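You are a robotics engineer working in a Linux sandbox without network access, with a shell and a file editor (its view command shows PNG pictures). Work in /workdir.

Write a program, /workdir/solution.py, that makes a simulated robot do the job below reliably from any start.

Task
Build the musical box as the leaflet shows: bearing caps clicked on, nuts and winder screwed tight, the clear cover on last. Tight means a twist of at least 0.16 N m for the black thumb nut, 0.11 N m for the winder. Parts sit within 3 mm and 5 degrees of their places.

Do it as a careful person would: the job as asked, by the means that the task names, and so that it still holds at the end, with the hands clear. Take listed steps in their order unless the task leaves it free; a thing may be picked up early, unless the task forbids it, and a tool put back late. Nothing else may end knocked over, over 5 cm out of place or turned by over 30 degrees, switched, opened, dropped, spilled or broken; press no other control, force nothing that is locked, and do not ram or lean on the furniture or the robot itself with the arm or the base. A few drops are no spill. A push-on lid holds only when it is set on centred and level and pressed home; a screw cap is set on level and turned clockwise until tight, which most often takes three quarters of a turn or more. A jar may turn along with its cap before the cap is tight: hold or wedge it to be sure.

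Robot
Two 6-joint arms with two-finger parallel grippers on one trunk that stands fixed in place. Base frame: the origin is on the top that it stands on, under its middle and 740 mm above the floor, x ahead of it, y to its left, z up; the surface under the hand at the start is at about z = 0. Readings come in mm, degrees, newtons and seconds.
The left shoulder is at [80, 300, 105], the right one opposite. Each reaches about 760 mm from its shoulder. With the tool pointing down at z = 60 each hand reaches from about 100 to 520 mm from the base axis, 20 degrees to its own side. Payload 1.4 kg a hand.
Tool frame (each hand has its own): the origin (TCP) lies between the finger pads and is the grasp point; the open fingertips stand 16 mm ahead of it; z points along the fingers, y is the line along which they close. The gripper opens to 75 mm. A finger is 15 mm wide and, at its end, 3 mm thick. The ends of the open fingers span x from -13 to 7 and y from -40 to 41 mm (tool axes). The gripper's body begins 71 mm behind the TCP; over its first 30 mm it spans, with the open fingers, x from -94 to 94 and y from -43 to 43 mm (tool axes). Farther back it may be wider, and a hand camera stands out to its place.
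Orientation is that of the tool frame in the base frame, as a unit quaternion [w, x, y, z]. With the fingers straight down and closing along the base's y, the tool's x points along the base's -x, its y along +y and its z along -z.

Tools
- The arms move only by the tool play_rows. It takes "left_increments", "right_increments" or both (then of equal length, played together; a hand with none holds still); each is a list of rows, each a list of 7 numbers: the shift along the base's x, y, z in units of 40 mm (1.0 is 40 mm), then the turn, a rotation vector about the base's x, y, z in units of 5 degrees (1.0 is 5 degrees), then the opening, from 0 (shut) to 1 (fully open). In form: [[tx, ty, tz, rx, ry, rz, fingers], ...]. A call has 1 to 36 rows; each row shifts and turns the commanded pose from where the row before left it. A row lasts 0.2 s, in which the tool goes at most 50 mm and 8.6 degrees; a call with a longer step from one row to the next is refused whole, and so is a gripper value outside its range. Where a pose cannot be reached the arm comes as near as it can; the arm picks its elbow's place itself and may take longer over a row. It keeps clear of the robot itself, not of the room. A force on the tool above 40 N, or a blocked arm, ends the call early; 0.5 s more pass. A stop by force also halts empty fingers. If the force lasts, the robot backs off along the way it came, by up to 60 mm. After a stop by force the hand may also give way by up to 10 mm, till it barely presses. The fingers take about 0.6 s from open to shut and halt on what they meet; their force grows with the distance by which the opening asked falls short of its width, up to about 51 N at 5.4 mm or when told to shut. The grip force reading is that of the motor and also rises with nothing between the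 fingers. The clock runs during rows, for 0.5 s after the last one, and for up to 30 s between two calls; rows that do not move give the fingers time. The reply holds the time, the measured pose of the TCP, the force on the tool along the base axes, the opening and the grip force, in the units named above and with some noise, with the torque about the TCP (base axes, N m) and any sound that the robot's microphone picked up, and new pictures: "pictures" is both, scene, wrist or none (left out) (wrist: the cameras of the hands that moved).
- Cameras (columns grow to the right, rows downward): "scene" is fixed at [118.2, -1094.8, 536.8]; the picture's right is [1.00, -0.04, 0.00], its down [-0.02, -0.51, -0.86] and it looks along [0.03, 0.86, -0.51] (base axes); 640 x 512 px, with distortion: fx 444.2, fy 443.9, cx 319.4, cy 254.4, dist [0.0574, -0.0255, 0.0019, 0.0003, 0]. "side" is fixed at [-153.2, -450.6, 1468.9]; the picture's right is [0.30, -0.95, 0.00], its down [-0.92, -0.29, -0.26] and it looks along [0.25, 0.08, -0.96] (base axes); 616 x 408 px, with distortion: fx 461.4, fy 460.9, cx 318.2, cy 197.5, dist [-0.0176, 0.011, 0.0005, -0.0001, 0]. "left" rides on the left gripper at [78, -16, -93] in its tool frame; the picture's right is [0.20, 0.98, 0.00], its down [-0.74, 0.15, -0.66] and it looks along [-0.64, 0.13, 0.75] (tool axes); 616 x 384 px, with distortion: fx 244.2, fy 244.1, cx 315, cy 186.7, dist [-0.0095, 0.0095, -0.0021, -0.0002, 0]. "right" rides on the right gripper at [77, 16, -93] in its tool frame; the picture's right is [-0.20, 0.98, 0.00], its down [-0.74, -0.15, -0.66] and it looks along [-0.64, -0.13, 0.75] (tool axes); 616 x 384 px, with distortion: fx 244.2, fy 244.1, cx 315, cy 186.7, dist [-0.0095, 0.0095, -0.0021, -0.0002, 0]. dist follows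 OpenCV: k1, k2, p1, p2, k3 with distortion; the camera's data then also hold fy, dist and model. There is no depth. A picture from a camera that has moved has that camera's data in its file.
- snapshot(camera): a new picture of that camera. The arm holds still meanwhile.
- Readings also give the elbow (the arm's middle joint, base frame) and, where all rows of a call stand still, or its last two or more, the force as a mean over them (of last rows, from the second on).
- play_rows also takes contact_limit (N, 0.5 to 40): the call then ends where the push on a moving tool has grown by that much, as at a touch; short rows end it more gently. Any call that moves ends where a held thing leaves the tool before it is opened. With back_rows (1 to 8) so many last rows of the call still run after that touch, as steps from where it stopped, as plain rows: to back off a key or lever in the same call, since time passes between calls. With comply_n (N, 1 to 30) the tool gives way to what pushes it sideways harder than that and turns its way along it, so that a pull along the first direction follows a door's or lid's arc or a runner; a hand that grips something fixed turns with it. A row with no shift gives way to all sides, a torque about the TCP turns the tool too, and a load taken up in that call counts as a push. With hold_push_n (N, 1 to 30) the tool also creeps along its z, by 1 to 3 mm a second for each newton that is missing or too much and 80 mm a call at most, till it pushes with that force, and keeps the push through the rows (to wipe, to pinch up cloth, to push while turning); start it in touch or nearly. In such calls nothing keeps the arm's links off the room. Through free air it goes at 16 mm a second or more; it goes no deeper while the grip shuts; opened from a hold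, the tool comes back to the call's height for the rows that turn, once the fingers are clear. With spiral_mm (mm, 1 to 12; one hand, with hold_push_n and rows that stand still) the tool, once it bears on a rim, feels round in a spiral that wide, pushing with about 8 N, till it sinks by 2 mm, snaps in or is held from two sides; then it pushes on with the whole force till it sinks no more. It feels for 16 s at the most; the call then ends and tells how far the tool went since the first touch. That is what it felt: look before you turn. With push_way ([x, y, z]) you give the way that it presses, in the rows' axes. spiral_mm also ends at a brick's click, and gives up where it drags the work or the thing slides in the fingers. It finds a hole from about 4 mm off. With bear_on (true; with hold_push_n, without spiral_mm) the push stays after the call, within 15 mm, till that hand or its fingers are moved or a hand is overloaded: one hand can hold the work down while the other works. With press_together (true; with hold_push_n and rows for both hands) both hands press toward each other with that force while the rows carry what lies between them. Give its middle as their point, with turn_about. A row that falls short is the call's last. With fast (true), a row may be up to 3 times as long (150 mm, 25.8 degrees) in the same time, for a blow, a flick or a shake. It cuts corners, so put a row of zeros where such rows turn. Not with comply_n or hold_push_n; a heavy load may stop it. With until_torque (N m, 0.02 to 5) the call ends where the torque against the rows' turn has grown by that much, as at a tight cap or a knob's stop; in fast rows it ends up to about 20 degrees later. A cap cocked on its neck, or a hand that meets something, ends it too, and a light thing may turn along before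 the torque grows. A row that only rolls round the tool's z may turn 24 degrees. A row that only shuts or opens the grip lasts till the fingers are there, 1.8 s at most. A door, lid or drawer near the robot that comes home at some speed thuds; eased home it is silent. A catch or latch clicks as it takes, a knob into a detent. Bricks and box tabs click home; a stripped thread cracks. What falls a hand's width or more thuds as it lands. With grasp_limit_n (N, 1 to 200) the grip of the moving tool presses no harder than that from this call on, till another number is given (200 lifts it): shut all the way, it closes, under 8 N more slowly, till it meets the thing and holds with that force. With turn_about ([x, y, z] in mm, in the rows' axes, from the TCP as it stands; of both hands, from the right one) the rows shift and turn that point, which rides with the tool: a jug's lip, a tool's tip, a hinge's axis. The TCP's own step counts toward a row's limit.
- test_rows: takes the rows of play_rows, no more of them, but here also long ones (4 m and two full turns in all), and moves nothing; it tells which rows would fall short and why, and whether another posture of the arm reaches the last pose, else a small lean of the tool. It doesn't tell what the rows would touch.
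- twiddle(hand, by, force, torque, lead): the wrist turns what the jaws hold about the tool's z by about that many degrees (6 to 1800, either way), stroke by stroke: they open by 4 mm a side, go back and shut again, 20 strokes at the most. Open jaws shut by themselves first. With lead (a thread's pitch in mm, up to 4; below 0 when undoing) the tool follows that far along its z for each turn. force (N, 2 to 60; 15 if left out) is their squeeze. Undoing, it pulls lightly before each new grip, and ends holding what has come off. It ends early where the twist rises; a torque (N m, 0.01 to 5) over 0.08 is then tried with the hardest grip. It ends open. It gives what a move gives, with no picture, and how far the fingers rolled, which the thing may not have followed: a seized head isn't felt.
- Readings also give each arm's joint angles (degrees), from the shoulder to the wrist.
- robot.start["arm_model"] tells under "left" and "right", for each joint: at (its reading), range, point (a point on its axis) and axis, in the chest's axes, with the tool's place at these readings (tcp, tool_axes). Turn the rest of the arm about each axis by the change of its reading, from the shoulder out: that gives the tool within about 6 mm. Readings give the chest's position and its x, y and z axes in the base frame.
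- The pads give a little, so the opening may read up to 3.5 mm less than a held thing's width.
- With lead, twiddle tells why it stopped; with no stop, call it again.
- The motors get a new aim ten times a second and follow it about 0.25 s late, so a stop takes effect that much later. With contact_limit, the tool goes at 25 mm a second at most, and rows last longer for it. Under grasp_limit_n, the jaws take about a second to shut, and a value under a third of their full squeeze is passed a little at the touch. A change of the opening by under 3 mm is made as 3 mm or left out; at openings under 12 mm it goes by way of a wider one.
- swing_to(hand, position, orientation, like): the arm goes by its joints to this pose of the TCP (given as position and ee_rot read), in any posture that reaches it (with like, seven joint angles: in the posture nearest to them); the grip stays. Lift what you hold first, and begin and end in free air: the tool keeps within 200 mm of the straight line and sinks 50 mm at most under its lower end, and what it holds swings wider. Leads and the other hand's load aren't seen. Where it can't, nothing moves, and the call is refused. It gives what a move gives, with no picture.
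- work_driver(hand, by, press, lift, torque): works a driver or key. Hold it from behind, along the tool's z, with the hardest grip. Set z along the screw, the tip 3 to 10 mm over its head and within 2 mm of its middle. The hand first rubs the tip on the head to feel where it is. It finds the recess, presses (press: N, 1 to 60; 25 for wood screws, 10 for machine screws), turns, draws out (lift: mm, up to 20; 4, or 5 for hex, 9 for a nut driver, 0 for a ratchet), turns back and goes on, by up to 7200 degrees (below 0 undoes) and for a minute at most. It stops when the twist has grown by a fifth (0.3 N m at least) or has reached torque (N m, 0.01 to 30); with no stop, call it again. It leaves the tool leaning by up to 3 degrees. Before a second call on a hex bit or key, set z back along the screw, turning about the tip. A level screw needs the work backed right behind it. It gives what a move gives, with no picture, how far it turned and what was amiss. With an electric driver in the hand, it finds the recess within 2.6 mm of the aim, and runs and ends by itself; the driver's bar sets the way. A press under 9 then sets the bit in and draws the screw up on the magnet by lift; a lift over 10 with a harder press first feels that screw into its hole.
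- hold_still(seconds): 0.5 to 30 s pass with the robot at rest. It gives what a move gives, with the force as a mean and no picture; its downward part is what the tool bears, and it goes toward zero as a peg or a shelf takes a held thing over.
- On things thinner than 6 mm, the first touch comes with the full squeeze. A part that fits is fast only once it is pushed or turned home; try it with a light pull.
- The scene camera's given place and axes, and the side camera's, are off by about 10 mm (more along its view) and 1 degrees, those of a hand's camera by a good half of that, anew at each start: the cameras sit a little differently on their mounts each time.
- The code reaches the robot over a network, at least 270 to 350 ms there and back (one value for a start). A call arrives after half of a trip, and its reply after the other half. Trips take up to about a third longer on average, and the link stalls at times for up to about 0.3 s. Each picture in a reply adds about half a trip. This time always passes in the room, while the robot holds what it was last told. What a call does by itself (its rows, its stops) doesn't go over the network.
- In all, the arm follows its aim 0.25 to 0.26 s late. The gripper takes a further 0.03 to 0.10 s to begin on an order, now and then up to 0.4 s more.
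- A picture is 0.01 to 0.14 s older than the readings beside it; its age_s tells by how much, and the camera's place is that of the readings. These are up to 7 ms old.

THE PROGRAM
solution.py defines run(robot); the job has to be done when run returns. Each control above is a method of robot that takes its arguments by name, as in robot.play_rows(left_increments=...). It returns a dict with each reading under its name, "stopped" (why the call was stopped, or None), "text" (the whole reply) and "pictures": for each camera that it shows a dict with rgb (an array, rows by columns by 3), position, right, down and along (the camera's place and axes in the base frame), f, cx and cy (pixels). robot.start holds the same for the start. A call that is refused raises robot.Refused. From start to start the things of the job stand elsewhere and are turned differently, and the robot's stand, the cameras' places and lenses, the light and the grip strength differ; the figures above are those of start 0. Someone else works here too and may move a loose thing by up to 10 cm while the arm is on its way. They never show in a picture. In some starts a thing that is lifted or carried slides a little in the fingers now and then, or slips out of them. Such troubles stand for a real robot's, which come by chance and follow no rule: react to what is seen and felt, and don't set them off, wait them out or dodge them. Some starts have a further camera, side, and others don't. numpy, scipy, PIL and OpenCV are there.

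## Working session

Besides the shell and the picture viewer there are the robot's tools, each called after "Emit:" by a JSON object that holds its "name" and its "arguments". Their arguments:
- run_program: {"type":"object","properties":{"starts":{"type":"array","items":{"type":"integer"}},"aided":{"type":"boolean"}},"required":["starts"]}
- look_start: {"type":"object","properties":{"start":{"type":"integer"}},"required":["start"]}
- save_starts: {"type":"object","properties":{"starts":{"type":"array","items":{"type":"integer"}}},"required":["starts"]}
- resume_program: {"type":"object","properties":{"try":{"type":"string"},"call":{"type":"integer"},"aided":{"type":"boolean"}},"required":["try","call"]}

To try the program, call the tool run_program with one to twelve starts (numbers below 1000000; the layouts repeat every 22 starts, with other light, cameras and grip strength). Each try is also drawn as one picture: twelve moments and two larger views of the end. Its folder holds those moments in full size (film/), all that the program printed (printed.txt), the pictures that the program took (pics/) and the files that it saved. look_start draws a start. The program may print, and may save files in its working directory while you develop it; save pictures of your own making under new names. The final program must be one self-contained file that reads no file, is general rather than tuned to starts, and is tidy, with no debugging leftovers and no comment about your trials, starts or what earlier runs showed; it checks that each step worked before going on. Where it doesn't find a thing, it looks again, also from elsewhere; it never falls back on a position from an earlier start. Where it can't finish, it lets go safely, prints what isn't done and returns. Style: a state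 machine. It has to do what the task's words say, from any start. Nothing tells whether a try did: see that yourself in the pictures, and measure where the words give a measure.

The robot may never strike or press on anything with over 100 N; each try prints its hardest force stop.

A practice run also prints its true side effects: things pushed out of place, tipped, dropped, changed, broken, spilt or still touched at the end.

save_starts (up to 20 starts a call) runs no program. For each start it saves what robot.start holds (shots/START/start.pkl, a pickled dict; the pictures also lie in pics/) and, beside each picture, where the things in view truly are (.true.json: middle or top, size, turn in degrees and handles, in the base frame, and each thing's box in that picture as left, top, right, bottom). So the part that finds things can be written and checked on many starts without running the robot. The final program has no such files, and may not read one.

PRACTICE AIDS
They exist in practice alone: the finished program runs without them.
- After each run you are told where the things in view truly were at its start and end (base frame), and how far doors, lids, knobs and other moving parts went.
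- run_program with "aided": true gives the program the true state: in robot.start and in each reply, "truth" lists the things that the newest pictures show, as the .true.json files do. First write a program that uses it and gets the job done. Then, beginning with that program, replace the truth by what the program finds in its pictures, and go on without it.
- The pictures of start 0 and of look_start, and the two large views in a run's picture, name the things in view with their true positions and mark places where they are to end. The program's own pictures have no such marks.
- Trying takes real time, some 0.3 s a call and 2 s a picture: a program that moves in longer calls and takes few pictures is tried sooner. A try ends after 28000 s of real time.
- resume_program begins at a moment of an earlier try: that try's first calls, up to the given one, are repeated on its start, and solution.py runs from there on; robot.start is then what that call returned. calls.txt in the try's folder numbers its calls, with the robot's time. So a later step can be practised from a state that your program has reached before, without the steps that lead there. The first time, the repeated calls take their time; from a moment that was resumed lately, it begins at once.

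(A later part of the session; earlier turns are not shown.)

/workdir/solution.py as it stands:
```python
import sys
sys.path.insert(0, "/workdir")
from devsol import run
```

```bash
cd /workdir && cat src/c_models.py && cat src/f_arm.py
```

```text
# ---------------------------------------------------------------- the gripper

FINGER = {"a": (7.2, -0.5, 13.6), "b": (7.3, 2.5, 14.7), "c": (-4.4, 0.1, 14.9), "d": (-17.2, 0.1, 0.8), "e": (-47.6, 2.2, -32.8),
          "f": (6.7, 3.3, -55.0), "g": (7.3, 7.15, -12.4), "h": (7.1, 22.85, -49.8)}
FINGER_END = np.array([FINGER[k] for k in "abcdg"] + [(-4.4, 2.4, 14.9), (-17.2, 2.6, 0.8), (7.1, 0.6, -12.4), (-28, 0.9, -11.5),
                                                      (5.5, 0, 16.7), (5.5, 2.5, 16.7), (-3, 0, 16.7), (-3, 2.4, 16.7)])
FINGER_ROOT = np.array([FINGER[k] for k in "efgh"] + [(7.1, 0.6, -12.4), (-28, 0.9, -11.5), (-28, 3, -11.5), (-50, 14, -50),
                                                      (8, 25, -62), (8, 3, -62), (-70, 3, -62), (-70, 18, -62)])
FINGER_SHAPES = {s: Shape([("", FINGER_END * (1, s, 1)), ("", FINGER_ROOT * (1, s, 1))], step=5) for s in (1, -1)}
PALM = Shape([("", np.vstack([box(-94, -60, -45, 45, -100, -47), box(-60, 17, -48, 48, -100, -61)]))], step=8)
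CAMERA = Shape([("", prism([(17, -75), (17, -133), (76, -133), (101, -100), (93, -80)], -40, 40))], step=8)
PAD, FULL_GAP, FINGER_ROOM = np.array([1.0, 0.0, 10.0]), 75.0, 7.0


def fingertips(gap):
    return np.vstack([FINGER_END * (1, s, 1) + (0, s * gap / 2, 0) for s in (1, -1)])


def hand_at(T, gap):
    """The two fingers, the palm and the camera, each with its pose, when the tool is at T."""
    return [(FINGER_SHAPES[s], T @ shift(y=s * gap / 2)) for s in (1, -1)] + [(PALM, T), (CAMERA, T)]


def way_out(T):
    """The steepest direction in which open fingers at T can leave what lies between them."""
    return unit(Z - T[:3, 1] * T[2, 1])


class FingerLines:
    """The fingers' outlines as their camera sees them when they are wide open."""

    def __init__(self, gap):
        rows = []
        for s in (1, -1):
            for line in ("ab", "ac", "cd", "de", "bg", "gh"):
                a, b = (np.array(FINGER[k]) * (1, s, 1) + (0, s * gap / 2, 0) for k in line)
                length = np.linalg.norm(b - a)
                outward = (1, 0, 1) if line == "ab" else (0, s if line[0] in "bg" else -s, 0)
                count = max(3, int(length / 1.2))
                rows += [np.r_[a + (b - a) * (i + 0.8) / (count + 0.6), (b - a) / length, outward] for i in range(count)]
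        rows = np.array(rows)
        self.points, self.tangents, self.normals = rows[:, :3], rows[:, 3:6], (rows[:, 6:], rows[:, 6:])
        self.weights, self.owner, self.colours = np.ones(len(rows)), np.zeros(len(rows), int), np.array([""])
        self.centre, self.radius = np.zeros(3), -10.0

    def edges_from(self, eye):
        return np.arange(len(self.points)), np.ones(len(self.points), bool)


# ---------------------------------------------------------------- the kit

def pin(radius, z0, z1, place, point):
    return "", lathe([(radius, z0), (radius, z1 - 1.5 * point), (radius - point, z1)], *place)


def axle(radius, x0, x1):
    return rod(radius, x0, x1)[:, [2, 0, 1]]


PLATE_TOP, BLOCK_TOP, STUD_TOP, ARBOR_TOP, POST_TOP, SLOT = 33.9, 52.3, 73.0, 65.1, 64.0, 55.3
STUDS, POSTS = [(-36.25, 27.12), (-36.25, -37.27)], [(22.2, 61.93), (22.2, -68.09)]
ARBOR, BRAKE_PIN, WHEEL_PIN = (-24.25, 90.5), (-22.16, -92.75), (21.26, -92.8)

BASE = Shape([("walnut", slab(75, 130, 2.4, 21.6)),
              ("brass", np.vstack([slab(61.5, 117, 21.6, 29.5), slab(58.5, 114, 21.6, PLATE_TOP)])),
              ("", box(-48.4, -22.3, -55.2, 45.1, PLATE_TOP, BLOCK_TOP)),
              *[pin(2.5, BLOCK_TOP, STUD_TOP, stud, 1.2) for stud in STUDS], pin(3, PLATE_TOP, ARBOR_TOP, ARBOR, 1.2),
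              ("", rod(5.1, PLATE_TOP, 35.9, *BRAKE_PIN)), pin(1.5, 35.9, 63.4, BRAKE_PIN, 0.8), pin(1.5, PLATE_TOP, 55.2, WHEEL_PIN, 0.8),
              *[("", box(x - 8.6, x + 8.6, y - 4, y + 4, PLATE_TOP, SLOT)) for x, y in POSTS],
              *[("", prism([(x + s * u, z) for u, z in ((3.5, SLOT), (8.6, SLOT), (8.6, POST_TOP), (6.85, POST_TOP), (3.5, 60.4))], y - 4, y + 4))
                for x, y in POSTS for s in (1, -1)]])
CYLINDER = Shape([("brass", axle(13.9, -53.9, 49.4)), ("black", axle(17.1, 52.6, 58.7)), ("", axle(4.2, -60, -53.9)),
                  ("steel", axle(2.55, -69.8, -60)), ("steel", axle(2.55, 49.4, 69.8))])
CAP = Shape([("steel", slab(13.5, 5, 12.1, 17.7)), ("steel", box(9.4, 13.5, -5, 5, 0, 12.1)), ("steel", box(-13.5, -9.4, -5, 5, 0, 12.1)),
             ("steel", rod(2.85, 17.7, 21.2))], step=1)
COMB = Shape([("steel", box(-26.8, -3.4, -50, 50, 0, 6)), ("steel", box(-3.4, 27.5, -49.4, 49.4, 4.4, 5.9))],
             [(-15, y, 6, 3.0) for y in (32.1, -32.1)])
BAR = Shape([("copper", slab(8.7, 46, 0, 4))], [(0, y, 4, 3.15) for y in (32.1, -32.1)])
NUT = Shape([("black", rod(6, 0, 4.2)), ("black", rod(11.7, 4.2, 12.8))], [(0, 0, 12.8, 2.6)], step=1)
BARREL = Shape([("", rod(20.7, 0, 3)), ("blue", rod(18.25, 3, 20.7))], [(0, 0, 20.7, 3.35)])
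WING = [(0, 15), (7.8, 15), (15.3, 18.9), (15.8, 25.1), (13, 28.8), (9, 28.7), (0, 25.9)]
WINDER = Shape([("steel", rod(5.8, 0, 15))] + [("steel", prism([(s * x, z) for x, z in WING], -1.5, 1.5)) for s in (1, -1)], step=1)
BRAKE = Shape([("brass", rod(7.5, 0, 2.7)), ("brass", rod(4.5, 2.7, 24)), ("red", slab(15.8, 1.15, 11.3, 23.8))], [(0, 0, 24, 1.6)], step=1)
WHEEL = Shape([("white", rod(16.3, 0, 3.2)), ("white", rod(5.8, 3.2, 18))], [(0, 0, 18, 2.0)], step=1)
COVER = Shape([*[("wire", box(61.7 * s, 65.3 * s, -120, 120, z, z + 2)) for s in (1, -1) for z in (0, 77.5)],
               *[("wire", box(-65.3, 65.3, 116.4 * s, 120 * s, z, z + 2)) for s in (1, -1) for z in (0, 77.5)],
               *[("wire", box(62 * s, 65.3 * s, 116.7 * t, 120 * t, 0, 79.5)) for s in (1, -1) for t in (1, -1)],
               ("", rod(7.5, 79.5, 88.6)), ("white", rod(11.3, 88.6, 99))], step=3, glass=slab(65, 120, 0, 79.5))
COMB_REST = Shape([("pine", slab(50.3, 45, 0, 3)), *[("pine", box(-50.3, 50.3, 14 * s, 22 * s, 3, 14)) for s in (1, -1)]], step=3)
CYLINDER_REST = Shape([("pine", slab(50.5, 22.6, 0, 3)),
                       *[("pine", box(35.7 * s, 45 * s, 12.6 * t, 20.5 * t, 3, 12.5)) for s in (1, -1) for t in (1, -1)]], step=3)
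LEAFLET, LEAFLET_WALL = (Shape([("steel", prism([(0, 0), (4, 0), (160, 263), (156, 265)], -half, half))], step=8,
                               glass=prism([(0, 0), (193, 0), (156, 265)], -half, half)) for half in (210, 520))


def pinch(yaw, pitch, floor, x=0.0, y=0.0):
    """The tool with its pads over (x, y) and the lowest corner of its fingers at the height floor."""
    R = facing(yaw, pitch)
    return pose(R, (x - R[0] @ PAD, y - R[1] @ PAD, floor - (FINGER_END @ R[2]).min()))


class Grip:
    """A way to hold a part: the tool in the part's frame; fitting tells if the part may be set in its place like this.

    width is what the fingers close on, span what they have to pass on their way down."""

    def __init__(self, tool, width, cost=0.0, fitting=True, span=None):
        self.tool, self.width, self.cost, self.fitting, self.span = tool, width, cost, fitting, span or width

    @property
    def opening(self):
        return min(FULL_GAP, self.span + 2 * FINGER_ROOM)


class Kind:
    """A kind of part. twins are the turns that leave it looking the same, rests the ways in which it may be put on the table,
    each with the leans about its x at which it may be let go, and falls the other ways in which it may come to lie.

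    grips suit its rests; pinches (middle, direction, width) are all the places where two fingers can hold it;
    presses are poses in which the fingertips bear on it."""

    def __init__(self, shape, twins, rests, falls, grips, pinches, presses=()):
        self.shape, self.twins, self.rests, self.grips, self.pinches, self.presses = shape, np.array(twins), rests, grips, pinches, presses
        self.lies = [rest for rest, _ in rests] + [raised(T, -lowest(T, shape.corners)[2]) for T in falls]
        for grip in grips:
            near = apply(inv(grip.tool), shape.probes)
            near = near[(np.abs(near[:, 0]) < 12) & (near[:, 2] < 28)]
            grip.span = max(grip.width, 2 * np.abs(near[:, 1]).max()) if shape is not COVER else grip.width


def upright_grips(width, floor, yaws, pitches, fitting, place=(0, 0), cost=0.0):
    return [Grip(pinch(yaw, pitch, floor, *place), width, cost + abs(pitch) / 15, abs(pitch) <= fitting) for yaw in yaws for pitch in pitches]


def lying_cap_grips():
    """Across the whole cap, or else along one of its legs."""
    across = [Grip(inv(CAP_LYING) @ pinch(yaw, pitch, 1.5, 0, 1), 27, abs(pitch) / 20, False)
              for yaw in (90, -90) for pitch in (0, 15, 28, 44, -15, -28)]
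    return across + [Grip(inv(CAP_LYING) @ turn(2, yaw) @ pinch(0, pitch, 1.5, -12.5 if pitch > 0 else 12.5, 1.65 * side), 17.7, 8, False)
                     for yaw, side in ((0, 1), (180, -1)) for pitch in (0, 20, 30, 40, -15, -28)]


def all_round(height, width):
    return [((0, 0, height), about(2, yaw)[:, 1], width) for yaw in range(0, 180, 15)]


ROUND, HALF, OVER = [turn(2, a) for a in range(0, 360, 15)], [turn(2, 0), turn(2, 180)], turn(0, 180)
STANDING, LEANS = [(np.eye(4), [0])], (0, 10, 20, 30, 40, -12, -25)
CAP_LYING = shift(z=5) @ turn(0, 90) @ shift(z=-10.5)
WINDER_LYING = shift(z=5.8) @ turn(0, 106) @ shift(z=-14.5)
KINDS = {
    "cylinder": Kind(CYLINDER, [turn(0, a) for a in range(0, 360, 10)], [(shift(z=15.2) @ turn(1, -1.7), [0])], [],
                     upright_grips(28, -10, (0, 180), (0, 10, 20, -12), 20), [((x, 0, 0), Y, 28) for x in (0, -30, 28)]),
    "cap": Kind(CAP, HALF, [(np.eye(4), [0, -8, 8, -16, 16]), (CAP_LYING, [0])], [turn(1, 90), turn(1, 162)],
                upright_grips(27, 7, (90,), (0, 15), 15, (0, 2.5)) + upright_grips(27, 5, (90,), (28, -15), 0) + lying_cap_grips(),
                [((0, 0, 10), X, 27), ((0, 0, 15), Y, 10), ((11.5, 0, 9), Y, 10), ((12.5, 0, 8.85), Z, 17.7), ((11.45, 0, 2), X, 4.1)],
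                upright_grips(0, 17.7, (90,), (0, 10, 20), 0, (0, 3.5))),
    "comb": Kind(COMB, [np.eye(4)], STANDING, [OVER], upright_grips(54.3, 0.4, (90, -90), (0, 8, -8, 18), 8, (0.35, 0)),
                 [((0.35, y, 4.5), X, 54.3) for y in (0, 32, -32)] + [((-19, y, 3), Z, 6) for y in (0, 44, -44)],
                 upright_grips(0, 6, (0, 15, -15, 180), (0, 10, -10), 0, (-25, 0))),
    "bar": Kind(BAR, HALF, STANDING, [turn(1, 90)], upright_grips(17.4, 0.3, (90,), (0, 8, -8, 18), 8),
                [((0, y, 2), X, 17.4) for y in (0, 20, 36)] + [((0, y, 2), Z, 4) for y in (0, 22, 41)],
                upright_grips(0, 4, (0, 20, -20), (0, 10, 20), 0)),
    "nut": Kind(NUT, ROUND, STANDING, [turn(0, 90), OVER], upright_grips(22.5, 3.5, (0,), LEANS, 12),
                [((0, 0, 8.5), Y, 22.5), ((0, 0, 6.4), Z, 12.8)]),
    "barrel": Kind(BARREL, ROUND, STANDING, [turn(0, 98), OVER], upright_grips(36, 7, (0,), LEANS, 12),
                   [((0, 0, 13), Y, 36), ((0, 0, 1.5), Y, 41.4), ((8, 0, 10.35), Z, 20.7)]),
    "winder": Kind(WINDER, HALF, STANDING, [WINDER_LYING], upright_grips(31.6, 13, (90,), (0, 15, -15), 15),
                   all_round(7, 11.6) + [((0, 0, 22), X, 31.6)]),
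    "brake": Kind(BRAKE, HALF, STANDING, [turn(0, 97), OVER], upright_grips(9, 9, (0,), LEANS, 12),
                  all_round(1.35, 15) + [((0, 0, 13), Y, 9), ((0, 0, 17.5), X, 31.6), ((0, 0, 12), Z, 24)]),
    "wheel": Kind(WHEEL, ROUND, STANDING, [turn(0, 125), OVER], upright_grips(11.6, 5.5, (0,), LEANS, 12),
                  [((0, 0, 12), Y, 11.6), ((0, 0, 1.6), Y, 32.6), ((0, 0, 9), Z, 18)]),
    "cover": Kind(COVER, HALF, STANDING, [], upright_grips(22, 85, range(0, 180, 15), (0, 10, 20, 30), 30), all_round(93, 22)),
}


class Thread:
    """How a part is screwed on: the pitch, the turn after which it feels the same to the fingers, and the twist to reach."""

    def __init__(self, pitch, period, torque):
        self.pitch, self.period, self.torque = pitch, period, torque


class Step:
    """A step of the leaflet. seat is the part's place on the base; from the height entry on, the base guides it;
    drop is how far above its seat the hand may have to leave it, over the height at which it is brought there.

    axis is the one that the part may turn about in its seat; beside is how far along y from the seat it goes in best."""

    def __init__(self, name, seat, entry, drop=0.0, over=None, axis=None, beside=0.0, clicks=False, thread=None):
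        self.name, self.seat, self.entry, self.drop, self.clicks, self.thread = name, seat, entry, drop, clicks, thread
        self.over, self.axis, self.beside = over or entry + 15, axis, beside
        self.seats = [seat @ turn(2, yaw) for yaw in range(0, 180 if name == "winder" else 1, 10)]

    def misfit(self, T):
        """How far a pose on the base is beside the seat, above it, and turned from it."""
        off = inv(self.seat) @ T
        angle = (min(apart(twin, off)[1] for twin in KINDS[self.name].twins) if self.axis is None
                 else angle_between(off[:3, :3] @ self.axis, self.axis))
        return np.array([np.linalg.norm(off[:2, 3]), abs(off[2, 3]), angle])


STEPS = [Step("cylinder", flat(22.2, -4.0, 57.9, 90), 10, over=28, axis=X, beside=1.3),
         *[Step("cap", shift(*post, 51.9), 12.1, 3, beside=beside, clicks=True) for post, beside in zip(POSTS, (0.5, 0))],
         Step("comb", shift(-21.5, -5.07, BLOCK_TOP), 20.7, 16),
         Step("bar", shift(-36.25, -5.07, 58.3), 14.7, 3),
         *[Step("nut", shift(*stud, 62.3), 10.7, 5.7, axis=Z, thread=Thread(0.8, 45, 0.24)) for stud in STUDS],
         Step("barrel", shift(*ARBOR, PLATE_TOP), 31.2, axis=Z),
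         Step("winder", shift(*ARBOR, 55), 10.1, 5, axis=Z, thread=Thread(1.0, 180, 0.17)),
         Step("brake", flat(*BRAKE_PIN, 35.9, 90), 27.5, axis=Z),
         Step("wheel", shift(*WHEEL_PIN, PLATE_TOP), 21.3, axis=Z),
         Step("cover", shift(z=21.6), 12.3, over=80)]


# ---------------------------------------------------------------- the arms

ROW_MM, ROW_DEGREES, MOST_ROWS = 45.0, 8.0, 36


class Setback(Exception):
    """Something did not go as planned."""


class Slip(Setback):
    """A part has left the fingers."""


class Shortfall(Setback):
    """An arm does not get as far as it should."""


def rows_needed(a, b, mm=ROW_MM):
    distance, angle = apart(a, b)
    return max(distance / mm, angle / ROW_DEGREES)


def rows_along(way, opening):
    return [np.r_[(b[:3, 3] - a[:3, 3]) / 40, spin_of(b[:3, :3] @ a[:3, :3].T) / 5, opening / FULL_GAP].round(6).tolist()
            for a, b in zip(way, way[1:])]


def between(a, b, share):
    return pose(spin(share * spin_of(b[:3, :3] @ a[:3, :3].T)) @ a[:3, :3], a[:3, 3] + share * (b[:3, 3] - a[:3, 3]))


class Arm:
    """One arm. Poses given to it are true ones; the belief turns them into readings.

    load is the body that it holds, grasp the grip with which it took that; clicks counts those heard during its moves;
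    came_by is the last corner of its latest way."""

    def __init__(self, name, robot, belief):
        self.name, self.robot, self.belief = name, robot, belief
        self.side = 1 if name == "right" else -1
        self.slot, self.foot = belief.allot(belief.ARM_SPREAD), mirrored(shift(*COLUMN[:2]), self.side)
        self.load, self.grasp, self.opening, self.clicks, self.believed_at = None, None, FULL_GAP, 0, np.zeros(6)
        self.note(robot.start)
        camera = robot.start["pictures"][name]
        u, _, vt = np.linalg.svd(np.array([camera["right"], camera["down"], camera["along"]], float).T)
        self.mount, self.came_by = inv(self.reading) @ pose(u @ vt, camera["position"]), self.joints

    def note(self, reply):
        w, x, y, z = reply[self.name + "_ee_rot"]
        self.reading = pose(Rotation.from_quat([x, y, z, w]).as_matrix(), reply[self.name + "_position"])
        self.joints = joints_for(self.reading, self.side)
        if np.isnan(self.joints).any():
            self.joints = np.array(reply[self.name + "_joint angles"])[[0, 1, 3, 4, 5, 6]]
        self.gap, self.reply = reply[self.name + "_finger_gap"], reply
        self.belief.travel(self, self.joints)

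    @property
    def tool(self):
        return self.belief.tool(self, self.joints)

    def at(self, posture):
        return np.abs(self.joints - posture).max() < 5

    def holds(self, width):
        return max(1.5, width - 5.5) < self.gap < width + 4.5

    def reading_at(self, q):
        return links(q, self.side)[-1]

    def reading_for(self, T):
        q = self.belief.reading_for(self, T)
        if leeway(q) < 0.5:
            raise Shortfall("the arm does not reach there")
        return self.reading_at(q)

    def play(self, readings=(), rest=1, look=False, origin=None, then=None, **options):
        """Goes through the readings, a row each, stays for some rows, and then may set another opening.

        The rows count from the origin, or else from where the tool is. Returns why it was stopped, if it was."""
        way = [self.reading if origin is None else origin, *readings]
        rows = rows_along(way + way[-1:] * rest, self.opening) + ([] if then is None else rows_along(way[-1:] * 2, then))
        while rows:
            count = math.ceil(len(rows) / math.ceil(len(rows) / MOST_ROWS))
            if look and count == len(rows):
                options["pictures"] = "wrist"
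            try:
                self.note(self.robot.play_rows(**{self.name + "_increments": rows[:count]}, **options))
            except self.robot.Refused as refusal:
                raise Setback(f"a move was refused: {refusal}") from refusal
            rows = rows[count:]
            self.clicks += bool(re.search("heard:.*(snap|click)", self.reply["text"]))
            if self.load is not None and ("left the tool" in (self.reply["stopped"] or "") or self.gap < 1.5):
                self.belief.lose(self.load)
                self.load = None
                raise Slip("it slipped out of the fingers")
            if self.reply["stopped"]:
                return self.reply["stopped"]
            if "out of reach" in self.reply["text"] and (rows or max(apart(self.reading, way[-1])) > 2.5):
                raise Shortfall("the arm fell short")
        self.opening = self.opening if then is None else then
        return None

    def readings_through(self, postures):
        """A reading for each row of a way that goes from posture to posture by the joints."""
        corners = [self.joints, *postures]
        fine = np.vstack([np.linspace(a, b, 20, endpoint=False) for a, b in zip(corners, corners[1:])] + corners[-1:])
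        poses = [self.reading_at(q) for q in fine]
        gone = np.cumsum([0] + [rows_needed(a, b) for a, b in zip(poses, poses[1:])])
        marks = np.linspace(0, gone[-1], math.ceil(gone[-1] + 1e-6) + 1)[1:]
        return [self.reading_at([np.interp(mark, gone, joint) for joint in fine.T]) for mark in marks]

    def follow(self, postures, **options):
        self.came_by = [self.joints, *postures][-2]
        if self.play(self.readings_through(postures), **options):
            raise Setback("the arm was stopped on its way")

    def rehearse(self, readings):
        """What the robot says of a way, which it tries in thought."""
        way = [self.reading, *readings[::-math.ceil(len(readings) / MOST_ROWS)][::-1]]
        try:
            return self.robot.test_rows(**{self.name + "_increments": rows_along(way, self.opening)})["text"]
        except self.robot.Refused:
            return ""

    def probe(self, T, step, **options):
        """Goes straight towards T, so many mm a row. Returns why it was stopped, if it was."""
        end = self.reading_for(T)
        count = math.ceil(rows_needed(self.reading, end, step) + 1e-6)
        return self.play([between(self.reading, end, (i + 1) / count) for i in range(count)], **options)

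    def glide(self, T, step=15.0, **options):
        if self.probe(T, step, **options):
            raise Setback("the arm was stopped on its way")

    def jiggle(self, by):
        """Pushes down and works to and fro in all directions, so that what the fingers bear on slips off any ledge."""
        way = [shift(*by * math.sin(math.radians(30 * i)) * about(2, 5 * i)[:, 0]) @ self.reading for i in range(1, MOST_ROWS + 1)]
        self.play(way, rest=0, hold_push_n=8, push_way=[0, 0, -1])

    def grip(self, opening, **options):
        self.opening = float(np.clip(opening, 0, FULL_GAP))
        self.play(**options)

    def picture(self):
        """The picture that came with the last reply, or else a new one."""
        if self.name not in (self.reply.get("pictures") or {}):
            self.play(look=True)
        return Picture(self.reply["pictures"][self.name], self)
```

```bash
cd /workdir && ls runs/022_start34 runs/022_start34/marks && grep -n "" runs/022_start34/log.txt | tail -70 | cut -c1-220
```

```text
runs/022_start34:
calls.txt
film
film.png
fit
log.txt
marks
pics
printed.txt
rec
solution.py

runs/022_start34/marks:
0160_verify.pkl
0166_press.pkl
0173_locate.pkl
0173_next_step.pkl
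0173_plan.pkl
0173_verify.pkl
0175_grasp.pkl
0186_plan.pkl
0188_set_down.pkl
0195_plan.pkl
0196_grasp.pkl
0206_insert.pkl
0206_plan.pkl
0210_locate.pkl
0210_recover.pkl
0210_search.pkl
0220_plan.pkl
0221_grasp.pkl
0230_insert.pkl
0230_plan.pkl
0239_finish.pkl
0239_next_step.pkl
0239_verify.pkl
75:#210 t502 l n13 [136.9  77.7  57.8   4.7 -10.4 -79.5] pictu=wrist -> p [236.5, 127.9, 128.7] F [-0.8, 1.0, -0.5] M [-0.02, 0.02, 0.0] gap 0.0 42.2 STOP row 12 (left hand): the held thing left the tool; the commanded p
76:!! SETBACK it slipped out of the fingers @ play < follow < move < travel < insert < insert
77:== RECOVER bar  [call 210, setbacks 1, cpu 14, rss 190]
78:== LOCATE bar  [call 210, setbacks 1, cpu 14, rss 190]
79:== SEARCH bar  [call 210, setbacks 1, cpu 14, rss 190]
80:#212 t506 l n6 [-14.   19.8  44.1  -2.6   4.   39.6] pictu=wrist -> p [223.0, 147.4, 174.7] F [-0.2, 0.3, -1.1] M [0.01, 0.01, -0.04] gap 0.0 42.4  
81:    meas base sup 0.65 share 0.67 surp 1.3 [] [ 0.35  0.04  0.29  0.   -0.03  0.33]
82:    meas cover sup 0.64 share 0.65 surp 1.8 [0.6  0.95 0.33] [ 0.36 -0.75 -0.8  -0.06  0.25 -0.04]
83:#214 t511 l n10 [-66.9 -37.  -17.6  -8.  -19.4  59.4] pictu=wrist -> p [155.7, 111.1, 154.8] F [-0.7, -0.7, -0.7] M [-0.01, 0.01, -0.01] gap 0.0 41.7  
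84:    meas base sup 0.66 share 0.63 surp 3.0 [] [ 2.36 -1.2   1.26 -0.13 -0.38 -0.01]
85:    meas cover sup 0.65 share 0.54 surp 1.2 [0.46 0.87 0.29] [-0.2   1.37 -0.7   0.07 -0.02 -0.11]
86:    spot [147.28 150.91   3.  ] 2 pics 0.2 s
87:#216 t515 l n11 [  9.2  12.6 -64.5   8.9  18.4 -69.4] pictu=wrist -> p [163.3, 122.9, 90.3] F [-0.2, -0.5, 0.8] M [-0.02, -0.03, -0.01] gap 0.0 42.5  
88:    meas base sup 0.66 share 0.49 surp 1.1 [] [0.25 0.7  0.25 0.08 0.03 0.01]
89:    spot [146.28 151.91   8.  ] 3 pics 0.0 s
90:#218 t520 l n13 [-10.   19.4   7.8  -8.8   2.1 -90. ] pictu=wrist -> p [155.6, 141.5, 99.3] F [0.2, 0.1, 1.1] M [-0.01, -0.03, -0.01] gap 0.0 42.2  
91:    meas base sup 0.66 share 0.18 surp 3.8 [] [-0.56  0.23  1.25  0.37  0.07 -0.51]
92:    spot [147.28 150.91   5.  ] 4 pics 0.0 s
93:#220 t527 l n25 [  6.1   0.5  -3.4   7.6 -10.3 189.3] pictu=wrist -> p [161.5, 142.4, 94.9] F [0.4, 0.3, 0.4] M [-0.04, -0.03, 0.0] gap 0.0 42.1  
94:    meas base sup 0.66 share 0.56 surp 1.5 [] [ 0.08  0.67  0.41  0.11 -0.09  0.29]
95:    spot [148.28 145.91   2.  ] 5 pics 0.1 s
96:    SEEK True 16 guesses 5 s
97:        0.65 True [142.59 129.45   2.  ] up [0. 0. 1.]
98:        0.64 True [142.64 129.66   2.  ] up [ 0. -0.  1.]
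99:        0.63 True [142.48 129.5    2.01] up [-0. -0.  1.]
100:        0.37 True [139.11 112.78   2.  ] up [ 0. -0.  1.]
101:== PLAN bar  [call 220, setbacks 1, cpu 24, rss 211]
102:   leg GRASP left 0 last part at [142.59 129.45   0.  ] cpu 0.1
103:== GRASP bar  [call 221, setbacks 1, cpu 24, rss 211]
104:#224 t538 l n19 [ -13.   -25.6  -44.6    6.9    8.1 -140.6] pictu=wrist -> p [146.9, 118.1, 51.1] F [0.8, -0.1, 0.6] M [-0.03, 0.01, -0.01] gap 31.2 0.0  
105:    meas bar sup 0.81 share 1.00 surp 0.4 [0.95 1.   0.75] [-0.36  0.03 -0.2   0.09  0.08 -0.48]
106:    meas base sup 0.68 share 0.35 surp 2.6 [] [-0.36 -0.69  1.46  0.11 -0.2  -0.27]
107:#225 t540 l n3 [  1.4  -1.5 -21.9   0.3  -0.3  -0.8] pictu=wrist -> p [149.2, 115.2, 28.8] F [-0.3, -0.1, 0.1] M [-0.01, 0.02, 0.03] gap 31.2 0.1  
108:    meas bar sup 0.83 share 1.00 surp 1.7 [0.94 1.   0.61] [-0.37 -0.09 -0.41 -0.01  0.08  0.21]
109:#226 t542 l n2 [-0.5  1.4 -1.  -0.1 -0.2  0.3] conta=15.0 -> p [147.8, 116.8, 26.8] F [0.4, 0.0, -0.2] M [0.01, 0.01, 0.02] gap 31.2 0.0  
110:#227 t544 l n5 [  0.7  -0.5 -14.1  -0.3   0.2   0.2] conta=5.0 pictu=wrist -> p [148.6, 117.8, 19.5] F [0.2, 0.7, -0.5] M [0.0, 0.05, -0.01] gap 31.2 0.1 STOP row 5 (left hand): the force on the tool changed by as mu
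111:    feel [126.28 139.36  -0.51] 0
112:    meas bar sup 0.80 share 1.00 surp 0.5 [0.94 1.   0.55] [-0.04  0.03 -0.09  0.09  0.05  0.06]
113:#228 t546 l n2 [-0.  -1.4  0.2  0.   0.2  0.2] conta=5.0 -> p [148.6, 116.8, 19.7] F [-0.4, 0.8, 0.5] M [-0.01, -0.02, 0.0] gap 31.2 0.0  
114:#229 t547 l n1 [0. 0. 0. 0. 0. 0.]  -> p [148.6, 116.4, 19.7] F [-0.2, 0.7, -0.5] M [0.03, 0.0, -0.04] gap 16.7 60.4  
115:#230 t548 l n4 [ 0.3  0.7 30.2 -0.  -0.   0. ] pictu=wrist -> p [149.9, 116.9, 48.3] F [-0.2, -1.1, -1.0] M [-0.04, 0.0, -0.04] gap 16.7 60.0  
116:    meas bar sup 0.81 share 0.68 surp 1.1 [0.91 1.   0.92] [-0.36  0.21 -0.25  0.38  0.48 -0.01]
117:    wide bar sup 0.81 share 0.68 surp 1.2 [] [-0.46  0.44 -0.68  0.6   1.4  -0.05]
118:== PLAN bar  [call 230, setbacks 1, cpu 26, rss 211]
119:   leg INSERT left * last part at [144.17 129.1   28.06] cpu 0.0
120:== INSERT bar  [call 230, setbacks 1, cpu 26, rss 211]
121:#234 t554 l n12 [85.6  8.7 59.6  2.4 -0.5 12.1] pictu=wrist -> p [235.2, 125.5, 110.4] F [-0.5, -0.4, -1.0] M [-0.02, 0.03, 0.01] gap 16.7 60.0  
122:      off [-0.3  -0.39 32.11] tilt 0.4
123:    meas bar sup 0.79 share 0.68 surp 0.8 [0.89 1.   0.92] [-0.12  0.11 -0.32  0.18  0.35 -0.07]
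124:    wide bar sup 0.81 share 0.68 surp 0.7 [] [-0.25  0.46 -0.9   0.52  1.07 -0.09]
125:    meas base sup 0.64 share 0.41 surp 1.6 [] [-0.42  0.77  0.07 -0.05  0.19 -0.05]
126:#235 t556 l n4 [  0.3   0.8 -12.3   0.6   0.5   0.2] conta=8.0 pictu=wrist -> p [235.2, 126.4, 98.3] F [-0.3, -1.3, -0.7] M [-0.02, 0.02, 0.02] gap 16.7 60.4  
127:      off [-0.24  0.17 19.93] tilt 0.2
128:    meas bar sup 0.78 share 0.68 surp 0.7 [0.93 1.   0.  ] [-0.09  0.2  -0.24  0.08  0.33 -0.03]
129:    wide bar sup 0.79 share 0.68 surp 0.8 [] [-0.26  0.52 -0.76  0.36  1.38  0.03]
130:    meas base sup 0.64 share 0.39 surp 1.8 [] [ 0.01  0.3   0.53 -0.03  0.04 -0.11]
131:#236 t558 l n6 [ 0.4  0.1 -9.9 -0.1  0.3  0.1] conta=6.0 -> p [235.2, 127.1, 86.7] F [-0.6, 0.0, -0.7] M [-0.01, -0.02, -0.02] gap 16.7 59.6  
132:      off [-0.43  0.66  7.98] tilt 0.1
133:#237 t560 l n6 [ -0.   -0.2 -11.    0.    0.   -0. ] conta=6.0 -> p [235.0, 126.7, 79.6] F [-0.4, 1.1, -0.5] M [0.01, -0.04, -0.01] gap 16.7 59.6 STOP row 6 (left hand): the force on the tool changed by as much as wa
134:      off [-0.6   0.43  0.92] tilt 0.1
135:#238 t562 l n2 [0. 0. 0. 0. 0. 0.]  -> p [234.9, 126.6, 79.6] F [-0.3, 0.9, 0.0] M [-0.01, 0.03, -0.01] gap 23.9 0.0  
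136:#239 t563 l n4 [ 0.1  0.7 30.1  0.  -0.   0. ] pictu=wrist -> p [235.3, 126.9, 108.9] F [-0.4, -0.2, -0.7] M [-0.06, 0.01, 0.01] gap 23.9 0.1  
137:== VERIFY bar  [call 239, setbacks 1, cpu 28, rss 211]
138:    meas base sup 0.64 share 0.46 surp 2.2 [] [-0.82 -0.44  0.25 -0.1   0.14 -0.18]
139:    insp [-0.08 -0.44 -0.19  1.84 -0.08 -0.15] [(0.82, np.float64(0.49), 0.94)]
140:    JUDGE NEXT_STEP [ 0.08  0.44 -0.19] misfit [0.45 0.19 1.84]
141:== NEXT_STEP   [call 239, setbacks 1, cpu 28, rss 211]
142:== FINISH   [call 239, setbacks 0, cpu 28, rss 211]
143:#240 t566 l n5 [ 0.1  0.7 30.   0.  -0.   0. ]  -> p [235.5, 128.6, 139.0] F [-0.6, 0.1, -0.3] M [0.0, -0.02, 0.02] gap 23.9 0.1  
144:#242 t571 l n18 [-60.8 335.2  31.   -0.9  -2.3 142.7]  -> p [174.4, 462.3, 169.3] F [1.1, 1.0, 0.7] M [-0.02, 0.04, 0.0] gap 23.9 0.0  
```

```bash
cd /workdir && cat devhook.py && cat ed.py mk.sh
```

```text
# ---- development hooks
import os, pickle, time, sys, json, glob, resource, traceback, io
np.set_printoptions(precision=2, suppress=True, linewidth=220)
DEV = dict(calls=0, shown=0, quiet=0, last={})
def log(*a):
    with open('log.txt', 'a') as f: print(*a, file=f)
def show(picture, body, fit, tag=''):
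    B = picture.arm.belief
    uv = picture.pixels(apply(fit.T, body.shape.corners)); c = (uv.max(0) + uv.min(0)) / 2; r = float(np.clip((uv.max(0) - uv.min(0)).max() * .75, 45, 260)); sc = 200 / r
    A = np.array([[sc, 0, 200 - sc * c[0]], [0, sc, 200 - sc * c[1]]])
    im = cv2.warpAffine(picture.rgb[:, :, ::-1], A, (400, 400), flags=cv2.INTER_CUBIC); im = ((im / 255.) ** .8 * 255).astype(np.uint8)
    for u, v in Outline(picture, body.shape, fit.T, B.blockers(picture, body)).uv @ A[:, :2].T + A[:, 2]: cv2.circle(im, (int(u + .5), int(v + .5)), 0, (255, 0, 255), -1)
    DEV['shown'] += 1; name = '%03d_%02d_%s' % (DEV['calls'], DEV['shown'] % 100, body.name.replace(' ', '_'))
    cv2.putText(im, name + ' %.2f' % fit.support + tag, (4, 14), 0, .5, (0, 255, 255), 1); os.makedirs('fit', exist_ok=True); cv2.imwrite('fit/' + name + '.jpg', im, [1, 90])
class Recorder:
    def __init__(s, robot): s.r = robot; s.start = robot.start; s.Refused = robot.Refused
    def __getstate__(s): return {}
    def __getattr__(s, name):
        if name.startswith('__'): raise AttributeError(name)
        def call(**k):
            r = getattr(s.r, name)(**k); DEV['calls'] += 1
            if name == 'test_rows':
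                if 'short' in r['text']: log('#%d test' % DEV['calls'], len(list(k.values())[0]), r['text'][:200])
                return r
            os.makedirs('rec', exist_ok=True); q = dict(r)
            q['pictures'] = {h: {**p, 'rgb': cv2.imencode('.png', np.asarray(p['rgb']))[1]} for h, p in (r.get('pictures') or {}).items()}
            pickle.dump((name, k, q), open('rec/%04d.pkl' % DEV['calls'], 'wb'))
            h = k.get('hand') or ('left' if 'left_increments' in k else 'right'); rows = k.get(h + '_increments')
            o = {a: b for a, b in k.items() if 'increments' not in a}
            if h + '_position' in r:
                tot = np.sum(rows, 0)[:6] * [40, 40, 40, 5, 5, 5] if rows else ''
                extra = [l for l in r['text'].split('\n') if l and not l.startswith(('t:', 'left_', 'right_', 'chest', 'left joints', 'right joints', 'truth'))]
                log('#%d t%.0f %s n%d' % (DEV['calls'], r['t'], h[0], len(rows or ())), np.round(tot, 1) if rows else '', ' '.join('%s=%s' % (a[:5], b) for a, b in o.items()), '-> p', r[h + '_position'], 'F', r[h + '_ft_force'], 'M', r[h + '_torque'], 'gap', r[h + '_finger_gap'], r[h + '_grasp_force'], ('STOP ' + str(r['stopped'])[11:90]) if r['stopped'] else '', ' | '.join(l for l in extra if not l.startswith('stopped in row'))[:400])
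            DEV['last'] = r
            return r
        return call
def wrap_method(cls, name, make):
    setattr(cls, name, make(getattr(cls, name)))
def _quiet(f):
    def g(self, *a, **k):
        DEV['quiet'] += 1; t = time.process_time(); before = [b for b in self.belief.bodies if b.T is None]
        try: return f(self, *a, **k)
        finally:
            DEV['quiet'] -= 1
            for b in before:
                if b.T is not None: log('  FOUND', b.name, b.T[:3, 3], 'yaw %.0f' % bearing(b.T[:, 0]), 'merit %.2f' % DEV.get('merits', {}).get(id(b), 0))
            if time.process_time() - t > 1: log('  find took %.0f s' % (time.process_time() - t))
    return g
for _n in ('find', 'try_at'): wrap_method(Finder, _n, _quiet)
def _enter(f):
    def g(self, body, T, first, pictures, merit):
        DEV.setdefault('merits', {})[id(body)] = merit
        return f(self, body, T, first, pictures, merit)
    return g
wrap_method(Finder, 'enter', _enter)
def _measure(f):
    def g(self, picture, body, pinned=None, spread=None):
        fit = f(self, picture, body, pinned, spread)
        if not DEV['quiet'] and not DEV.get('mock'):
            lk = likeness(picture, body.shape, fit.T, self.blockers(picture, body)) if body.name != 'base' and spread is not SLID else ()
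            log('   ', 'wide' if spread is SLID else 'insp' if spread is not None else 'meas', body.name, 'sup %.2f share %.2f surp %.1f' % (fit.support, fit.share, fit.surprise), np.array(lk), fit.move)
            if spread is not SLID: show(picture, body, fit)
        return fit
    return g
wrap_method(Belief, 'measure', _measure)
def _feel(f):
    def g(self, arm, point, height, *a): log('    feel', point, height); return f(self, arm, point, height, *a)
    return g
wrap_method(Belief, 'feel', _feel)
def _fingers(f):
    def g(self, picture): r = f(self, picture); log('fingers', picture.arm.name, r); return r
    return g
wrap_method(Belief, 'see_fingers', _fingers)
def _play(f):
    def g(self, *a, **k):
        try: return f(self, *a, **k)
        finally:
            job = DEV.get('job')
            if job and self.load is not None and self.load.holder is self and job.steps and DEV.get('state') == 'insert':
                B = job.belief; T = inv(B.base.T) @ B.where(self.load); S = job.step.seat; ax = 0 if job.step.name == 'cylinder' else 2
                if np.linalg.norm(T[:2, 3] - S[:2, 3]) < 10: log('      off', T[:3, 3] - S[:3, 3], 'tilt %.1f' % angle_between(T[:3, ax], S[:3, ax]))
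    return g
wrap_method(Arm, 'play', _play)
def _judge(f):
    def g(self, seen):
        st = self.step; r = f(self, seen)
        log('    JUDGE', r.name, seen[:3, 3] - st.seat[:3, 3], 'misfit', st.misfit(seen)); return r
    return g
wrap_method(Job, 'judge', _judge)
def _settle(f):
    def g(shape, spread, error, *views):
        move, fits = f(shape, spread, error, *views)
        if DEV.get('state') == 'verify':
            log('    insp', move, [(round(x.support, 2), round(x.share, 2), round(likeness(x.picture, shape, x.T, x.others)[0], 2)) for x in fits])
            show(fits[-1].picture, DEV['job'].part, fits[-1], ' insp')
        return move, fits
    return g
settle = _settle(settle)
def _spot(f):
    def g(self, clues, points, passed=()):
        t = time.process_time(); r = f(self, clues, points, passed); log('    spot', r, len(clues), 'pics %.1f s' % (time.process_time() - t)); return r
    return g
wrap_method(Seeker, 'spot', _spot)
def _srate(f):
    def g(self, clues, guess):
        r = f(self, clues, guess); DEV.setdefault('rated', []).append(r); return r
    return g
wrap_method(Seeker, 'rate', _srate)
def _senter(f):
    def g(self, clues, point):
        DEV['rated'] = []; t = time.process_time(); r = f(self, clues, point); R = sorted(DEV['rated'], key=lambda e: -e[0])
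        log('    SEEK', r, '%d guesses %.0f s' % (len(R), time.process_time() - t))
        for m, T, lv in R[:4]: log('        %.2f' % m, lv, apply(T, self.shape.centre), 'up', T[2, :3])
        for c in clues: show(c.picture, self.body, type('F', (), dict(T=c.view @ R[0][1], support=R[0][0])), ' seek')
        return r
    return g
wrap_method(Seeker, 'enter', _senter)
def _follow(f):
    """Fault injection: opens the fingers part way along a carry."""
    def g(self, postures, **k):
        job = DEV.get('job'); faults = DEV.get('faults', [])
        if job and self.load is not None and faults and STEPS.index(job.step) == faults[0][0] and DEV['state'] in faults[0][2:] + ['insert']:
            share = faults.pop(0)[1]; rs = self.readings_through(postures); n = max(1, round(share * len(rs)))
            self.play(rs[:n], rest=0); body, self.load = self.load, None
            self.grip(self.gap + 12); self.belief.lose(body); log('** INJECTED DROP at', body.last); self.grip(0)
            raise Slip('injected')
        return f(self, postures, **k)
    return g
wrap_method(Arm, 'follow', _follow)
def _statics():
    out = {'S' + k: v for k, v in globals().items() if isinstance(v, (Shape, Kind))}
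    out.update({'T%d' % i: s for i, s in enumerate(STEPS)})
    for k, kind in KINDS.items(): out.update({'G%s%d' % (k, i): g for i, g in enumerate(kind.grips)})
    return out
class _P(pickle.Pickler):
    ids = {id(v): k for k, v in _statics().items()}
    def persistent_id(self, o): return self.ids.get(id(o))
class _U(pickle.Unpickler):
    def persistent_load(self, k): return _statics().get(k)
def mark(job, state):
    os.makedirs('marks', exist_ok=True); keep = [a.reply for a in job.arms]
    for a in job.arms: a.reply = {k: v for k, v in a.reply.items() if k != 'pictures'}
    _P(open('marks/%04d_%s.pkl' % (DEV['calls'], state), 'wb')).dump(job)
    for a, r in zip(job.arms, keep): a.reply = r
def load_mark(path):
    job = _U(open(path, 'rb')).load()
    for a in job.arms: a.came_by = getattr(a, "came_by", a.joints)
    if not hasattr(job, 'progress'):
        job.progress = Progress(); job.calibrated = True; job.hands.hindered = False; job.eyes.misses = 0
        for b in job.belief.bodies: b.last = None
        for b in [b for b in job.belief.bodies if b.seat is not None and b is not job.part]: job.belief.merge(b)
        job.room.trunk = job.room.fixtures[:3]; job.room.margin = 1.0
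    return job
def _state(name):
    def make(f):
        def g(self):
            DEV['job'], DEV['state'] = self, name; t = time.process_time()
            log('== %s %s  [call %d, setbacks %d, cpu %.0f, rss %d]' % (name.upper(), self.steps[0].name if self.steps else '', DEV['calls'], self.progress.setbacks, t, resource.getrusage(0).ru_maxrss / 1024))
            if not DEV.get('mock'): mark(self, name)
            try: r = f(self)
            except Setback as e:
                log('!! SETBACK', e, '@', ' < '.join(x.name for x in traceback.extract_tb(e.__traceback__)[::-1] if x.name != 'g')); print('setback at call', DEV['calls'], name, self.steps[0].name if self.steps else '', e); raise
            except Exception as e:
                log('!! ERROR', traceback.format_exc()); print('ERROR at call', DEV['calls'], name, repr(e))
                if DEV.get('mock'): traceback.print_exc(); sys.exit()
                raise
            if name == 'plan':
                l = self.leg; K = KINDS[self.part.name].grips
                log('   leg', r.name, l.arm.name, K.index(l.grip) if l.grip in K else '*', 'last' if l.last else l.rest[:3, 3] if l.rest is not None else '', 'part at', self.belief.where(self.part)[:3, 3], 'cpu %.1f' % (time.process_time() - t))
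            return r
        return g
    return make
for _s in State:
    if _s is not State.DONE: wrap_method(Job, _s.name.lower(), _state(_s.name.lower()))
def run(robot):
    cfg = json.load(open('/workdir/dev.json')); start = os.getcwd().split('start')[-1].split('_')[0]; rec = Recorder(robot)
    DEV['faults'] = cfg.get('faults', {}).get(start, [])
    if cfg.get('resume') and robot.start['t'] > 0:
        path = cfg['resume'][start]; job = load_mark('/workdir/runs/' + path); name = os.path.basename(path)[:-4]; DEV['calls'] = int(name[:4])
        for a in job.arms: a.robot = rec; a.note(robot.start)
        exec(cfg.get('patch', ''), globals(), dict(job=job))
        return job.run(State[name[5:].upper()])
    os.makedirs('rec', exist_ok=True); pickle.dump(robot.start, open('rec/start.pkl', 'wb')); job = Job(rec)
    if cfg.get('script'): return exec(open('/workdir/' + cfg['script']).read(), {**globals(), 'job': job, 'robot': robot})
    if start in cfg.get('subsets', {}): job.steps = [STEPS[i] for i in cfg['subsets'][start]]
    job.run()
import glob
def sub(f,a,b,n=1):
    ps=[p for p in sorted(glob.glob('/workdir/src/[a-y]_*.py')) if a in open(p).read()]
    if len(ps)>1: ps=[p for p in ps if p.split('/')[-1].startswith(f)]
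    assert len(ps)==1,('files',ps,a[:200])
    s=open(ps[0]).read();assert n==0 or s.count(a)==1,('many',f,a[:200]);open(ps[0],'w').write(s.replace(a,b))
#!/bin/sh
cat src/[a-y]_*.py "$@" > devsol.py
printf 'import sys\nsys.path.insert(0, "/workdir")\nfrom devsol import run\n' > solution.py
```

```bash
cd /workdir && cat src/i_eyes.py && grep -n "INSERT bar  " -A22 runs/021_start32/log.txt | cut -c1-200 | head -40
```

```text
# ---------------------------------------------------------------- keeping track of things

ON_TABLE = variance(4, 4, 0.2, 0.3, 0.3, 5)
NUDGED = variance(0.4, 0.4, 0.05, 0.02, 0.02, 0.15)
IN_HAND = variance(1.0, 0.3, 0.5, 1.0, 1.5, 1.0)
SLIDING = variance(0.6, 0.05, 0.6, 0.2, 1.5, 0.2)
SLID = variance(4, 0.3, 4, 2, 12, 8)
ON_BASE = variance(0.7, 0.7, 5, 2.5, 2.5, 4)


class Eyes(Finder):
    """Keeps the belief in step with what the hands' cameras show. misses counts the pictures in a row that lacked the base."""

    def __init__(self, belief):
        super().__init__(belief)
        self.table, self.misses = Table(belief), 0

    def look(self, arm):
        picture = arm.picture()
        self.table.note(picture)
        return picture

    def see_base(self, picture):
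        """Measures the base. Tells if it shows where it is believed to be."""
        belief = self.belief
        fit = belief.measure(picture, belief.base)
        if fit.share > 0.07 and (fit.support < 0.42 or fit.surprise > 4.5):
            belief.doubt(picture.arm)
            belief.loosen(belief.base, ON_TABLE / 4)
            fit = belief.measure(picture, belief.base)
        seen = fit.share > 0.07 and fit.support > 0.38
        if seen:
            belief.learn(fit)
        self.misses = 0 if seen else self.misses + (fit.share > 0.07)
        return seen

    def see_load(self, picture, body):
        """Measures how a body sits in the fingers, where it may have slid. Tells if it shows there."""
        belief = self.belief
        belief.loosen(body, SLIDING)
        fit, wide = belief.measure(picture, body), belief.measure(picture, body, spread=SLID)
        if wide.support - 0.02 * wide.surprise ** 2 > fit.support + 0.05 or fit.support < min(0.42, wide.support - 0.1):
            belief.loosen(body, SLID)
            fit = wide
        seen = fit.share > 0.15 and fit.support > 0.38
        if seen:
            belief.learn(fit)
            self.check_ends(picture, body)
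        return seen

    def see_lying(self, picture, body, least=0.6):
        """Measures a body where it is believed to lie. Tells if it is there."""
        fit = self.belief.measure(picture, body)
        seen = fit.merit() > least * LOOKS[body.name].least
        if seen:
            self.belief.learn(fit)
        return seen

    def see_around(self, picture, point, reach, but):
        """Measures the things within some reach of a point."""
        for other in self.belief.placed(but):
            loose = other.name != "leaflet" and other.holder is None and other.seat is None
            if loose and other.shape.distance(apply(inv(other.T), [point]))[0] < reach:
                if other is self.belief.base:
                    self.see_base(picture)
                else:
                    self.belief.loosen(other, ON_TABLE / 4)
                    self.see_lying(picture, other, 0.9)

    def watch(self, picture, body):
        """Measures the body that is about to be taken, and looks for it nearby if it isn't there."""
        if not self.see_lying(picture, body):
            self.belief.lose(body)
            self.find([body], [picture], lambda places: np.linalg.norm(places - body.last, axis=1) < 150)
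            raise Setback("it is not where it was")
        self.check_ends(picture, body)

    def check_ends(self, picture, body):
        """Makes sure that the cylinder's gear is at the end where it is believed to be."""
        if body.name == "cylinder":
            T, others = self.belief.expect(picture, body)[0], self.belief.blockers(picture, body)
            here, there = (likeness(picture, CYLINDER, T @ shift(x) @ twin, others, ["black"])[0] for x, twin in zip((0, -4), HALF))
            if there > here + 0.25:
                self.belief.put(body, body.T @ HALF[1], IN_HAND * 9 if body.holder else ON_TABLE, body.holder)
                raise Setback("its gear is at the other end")

    def inspect(self, picture, body, views):
        """Where a body that was set on the base is seen to be, in the base's frame; None if it doesn't show there.

        The picture joins the earlier views of it."""
        self.see_base(picture)
        views.append((picture, self.belief.expect(picture, body)[0], self.belief.blockers(picture, body)))
        move, fits = settle(body.shape, body.own(ON_BASE), VIEW_ERROR / 3, *views)
        shown = [fit.support > 0.4 and likeness(fit.picture, body.shape, fit.T, fit.others)[0] > 0.15 for fit in fits if fit.share > 0.15]
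        return body.seat @ twist(move) if sum(shown) > 0.4 * len(shown) else None
349:== INSERT bar  [call 149, setbacks 0, cpu 99, rss 267]
350-#150 t382 r n11 [-203.2  238.2   53.5    1.3    0.3   -0.2] pictu=wrist -> p [234.6, 97.2, 114.0] F [-1.8, -1.1, -1.2] M [-0.01, -0.01, 0.01] gap 16.7 52.5  
351-      off [-3.01  0.51 30.11] tilt 0.1
352-    meas bar sup 0.77 share 0.70 surp 0.5 [0.93 1.   0.93] [ 0.07  0.   -0.05 -0.11 -0.34 -0.05]
353-    wide bar sup 0.78 share 0.69 surp 0.5 [] [ 0.13  0.07 -0.1  -0.16 -1.06 -0.1 ]
354-    meas base sup 0.62 share 0.39 surp 0.7 [] [-0.02 -0.53  0.03 -0.05  0.07 -0.  ]
355-#151 t384 r n2 [ 3.2 -0.9 -1.5 -0.1  0.3  0. ] conta=15.0 -> p [238.5, 95.5, 113.6] F [-0.1, 0.6, -0.4] M [-0.01, -0.01, -0.03] gap 16.7 53.5  
356-      off [ 0.68 -0.78 29.81] tilt 0.1
357-#152 t386 r n4 [ -0.8   1.1 -10.    0.1  -0.    0.1] conta=8.0 pictu=wrist -> p [238.1, 95.5, 102.9] F [0.9, 1.5, -0.4] M [-0.03, -0.02, 0.0] gap 16.7 53.2  
358-      off [ 0.32 -1.22 19.15] tilt 0.4
359-    meas bar sup 0.76 share 0.69 surp 0.4 [0.94 1.   0.  ] [ 0.03 -0.02  0.13 -0.22 -0.21 -0.04]
360-    wide bar sup 0.75 share 0.69 surp 0.4 [] [ 0.09 -0.11  0.25 -0.24 -0.69 -0.14]
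361-    meas base sup 0.62 share 0.38 surp 1.3 [] [ 0.05 -0.32  0.47  0.02  0.05  0.01]
362-#153 t388 r n2 [-0.2  0.9 -1.2  0.6  0.1  0.3] conta=15.0 -> p [238.6, 96.9, 102.6] F [0.9, 1.6, -0.2] M [-0.02, -0.01, -0.01] gap 16.7 53.2  
363-      off [ 0.71  0.58 18.56] tilt 0.4
364-#154 t389 r n2 [-0.7 -0.4 -0.9 -0.4  0.1 -0. ] conta=15.0 -> p [238.5, 96.8, 102.2] F [-0.3, 0.6, -0.2] M [0.01, 0.0, 0.0] gap 16.7 53.6  
365-      off [ 0.62  0.42 18.18] tilt 0.3
366-#155 t390 r n2 [-0.6 -0.3 -0.5 -0.3  0.1 -0. ] conta=15.0 -> p [237.8, 96.5, 100.9] F [-0.1, 0.0, -0.3] M [0.03, 0.01, 0.0] gap 16.7 52.8  
367-      off [-0.13  0.02 16.95] tilt 0.1
368-#156 t392 r n5 [ 0.1  0.2 -7.2 -0.  -0.1 -0.1] conta=6.0 -> p [237.4, 96.7, 93.4] F [-0.9, 1.0, 0.8] M [0.02, 0.02, -0.01] gap 16.7 53.3  
369-      off [-0.48 -0.11  9.48] tilt 0.3
370-#157 t394 r n6 [ -0.1   0.3 -12.5   0.    0.    0. ] conta=6.0 -> p [237.2, 96.4, 86.8] F [0.3, -0.9, -0.4] M [0.0, 0.0, -0.01] gap 16.7 52.7 STOP row 5 (right hand): the force on the tool changed
371-      off [-0.61 -0.57  2.84] tilt 0.1
```

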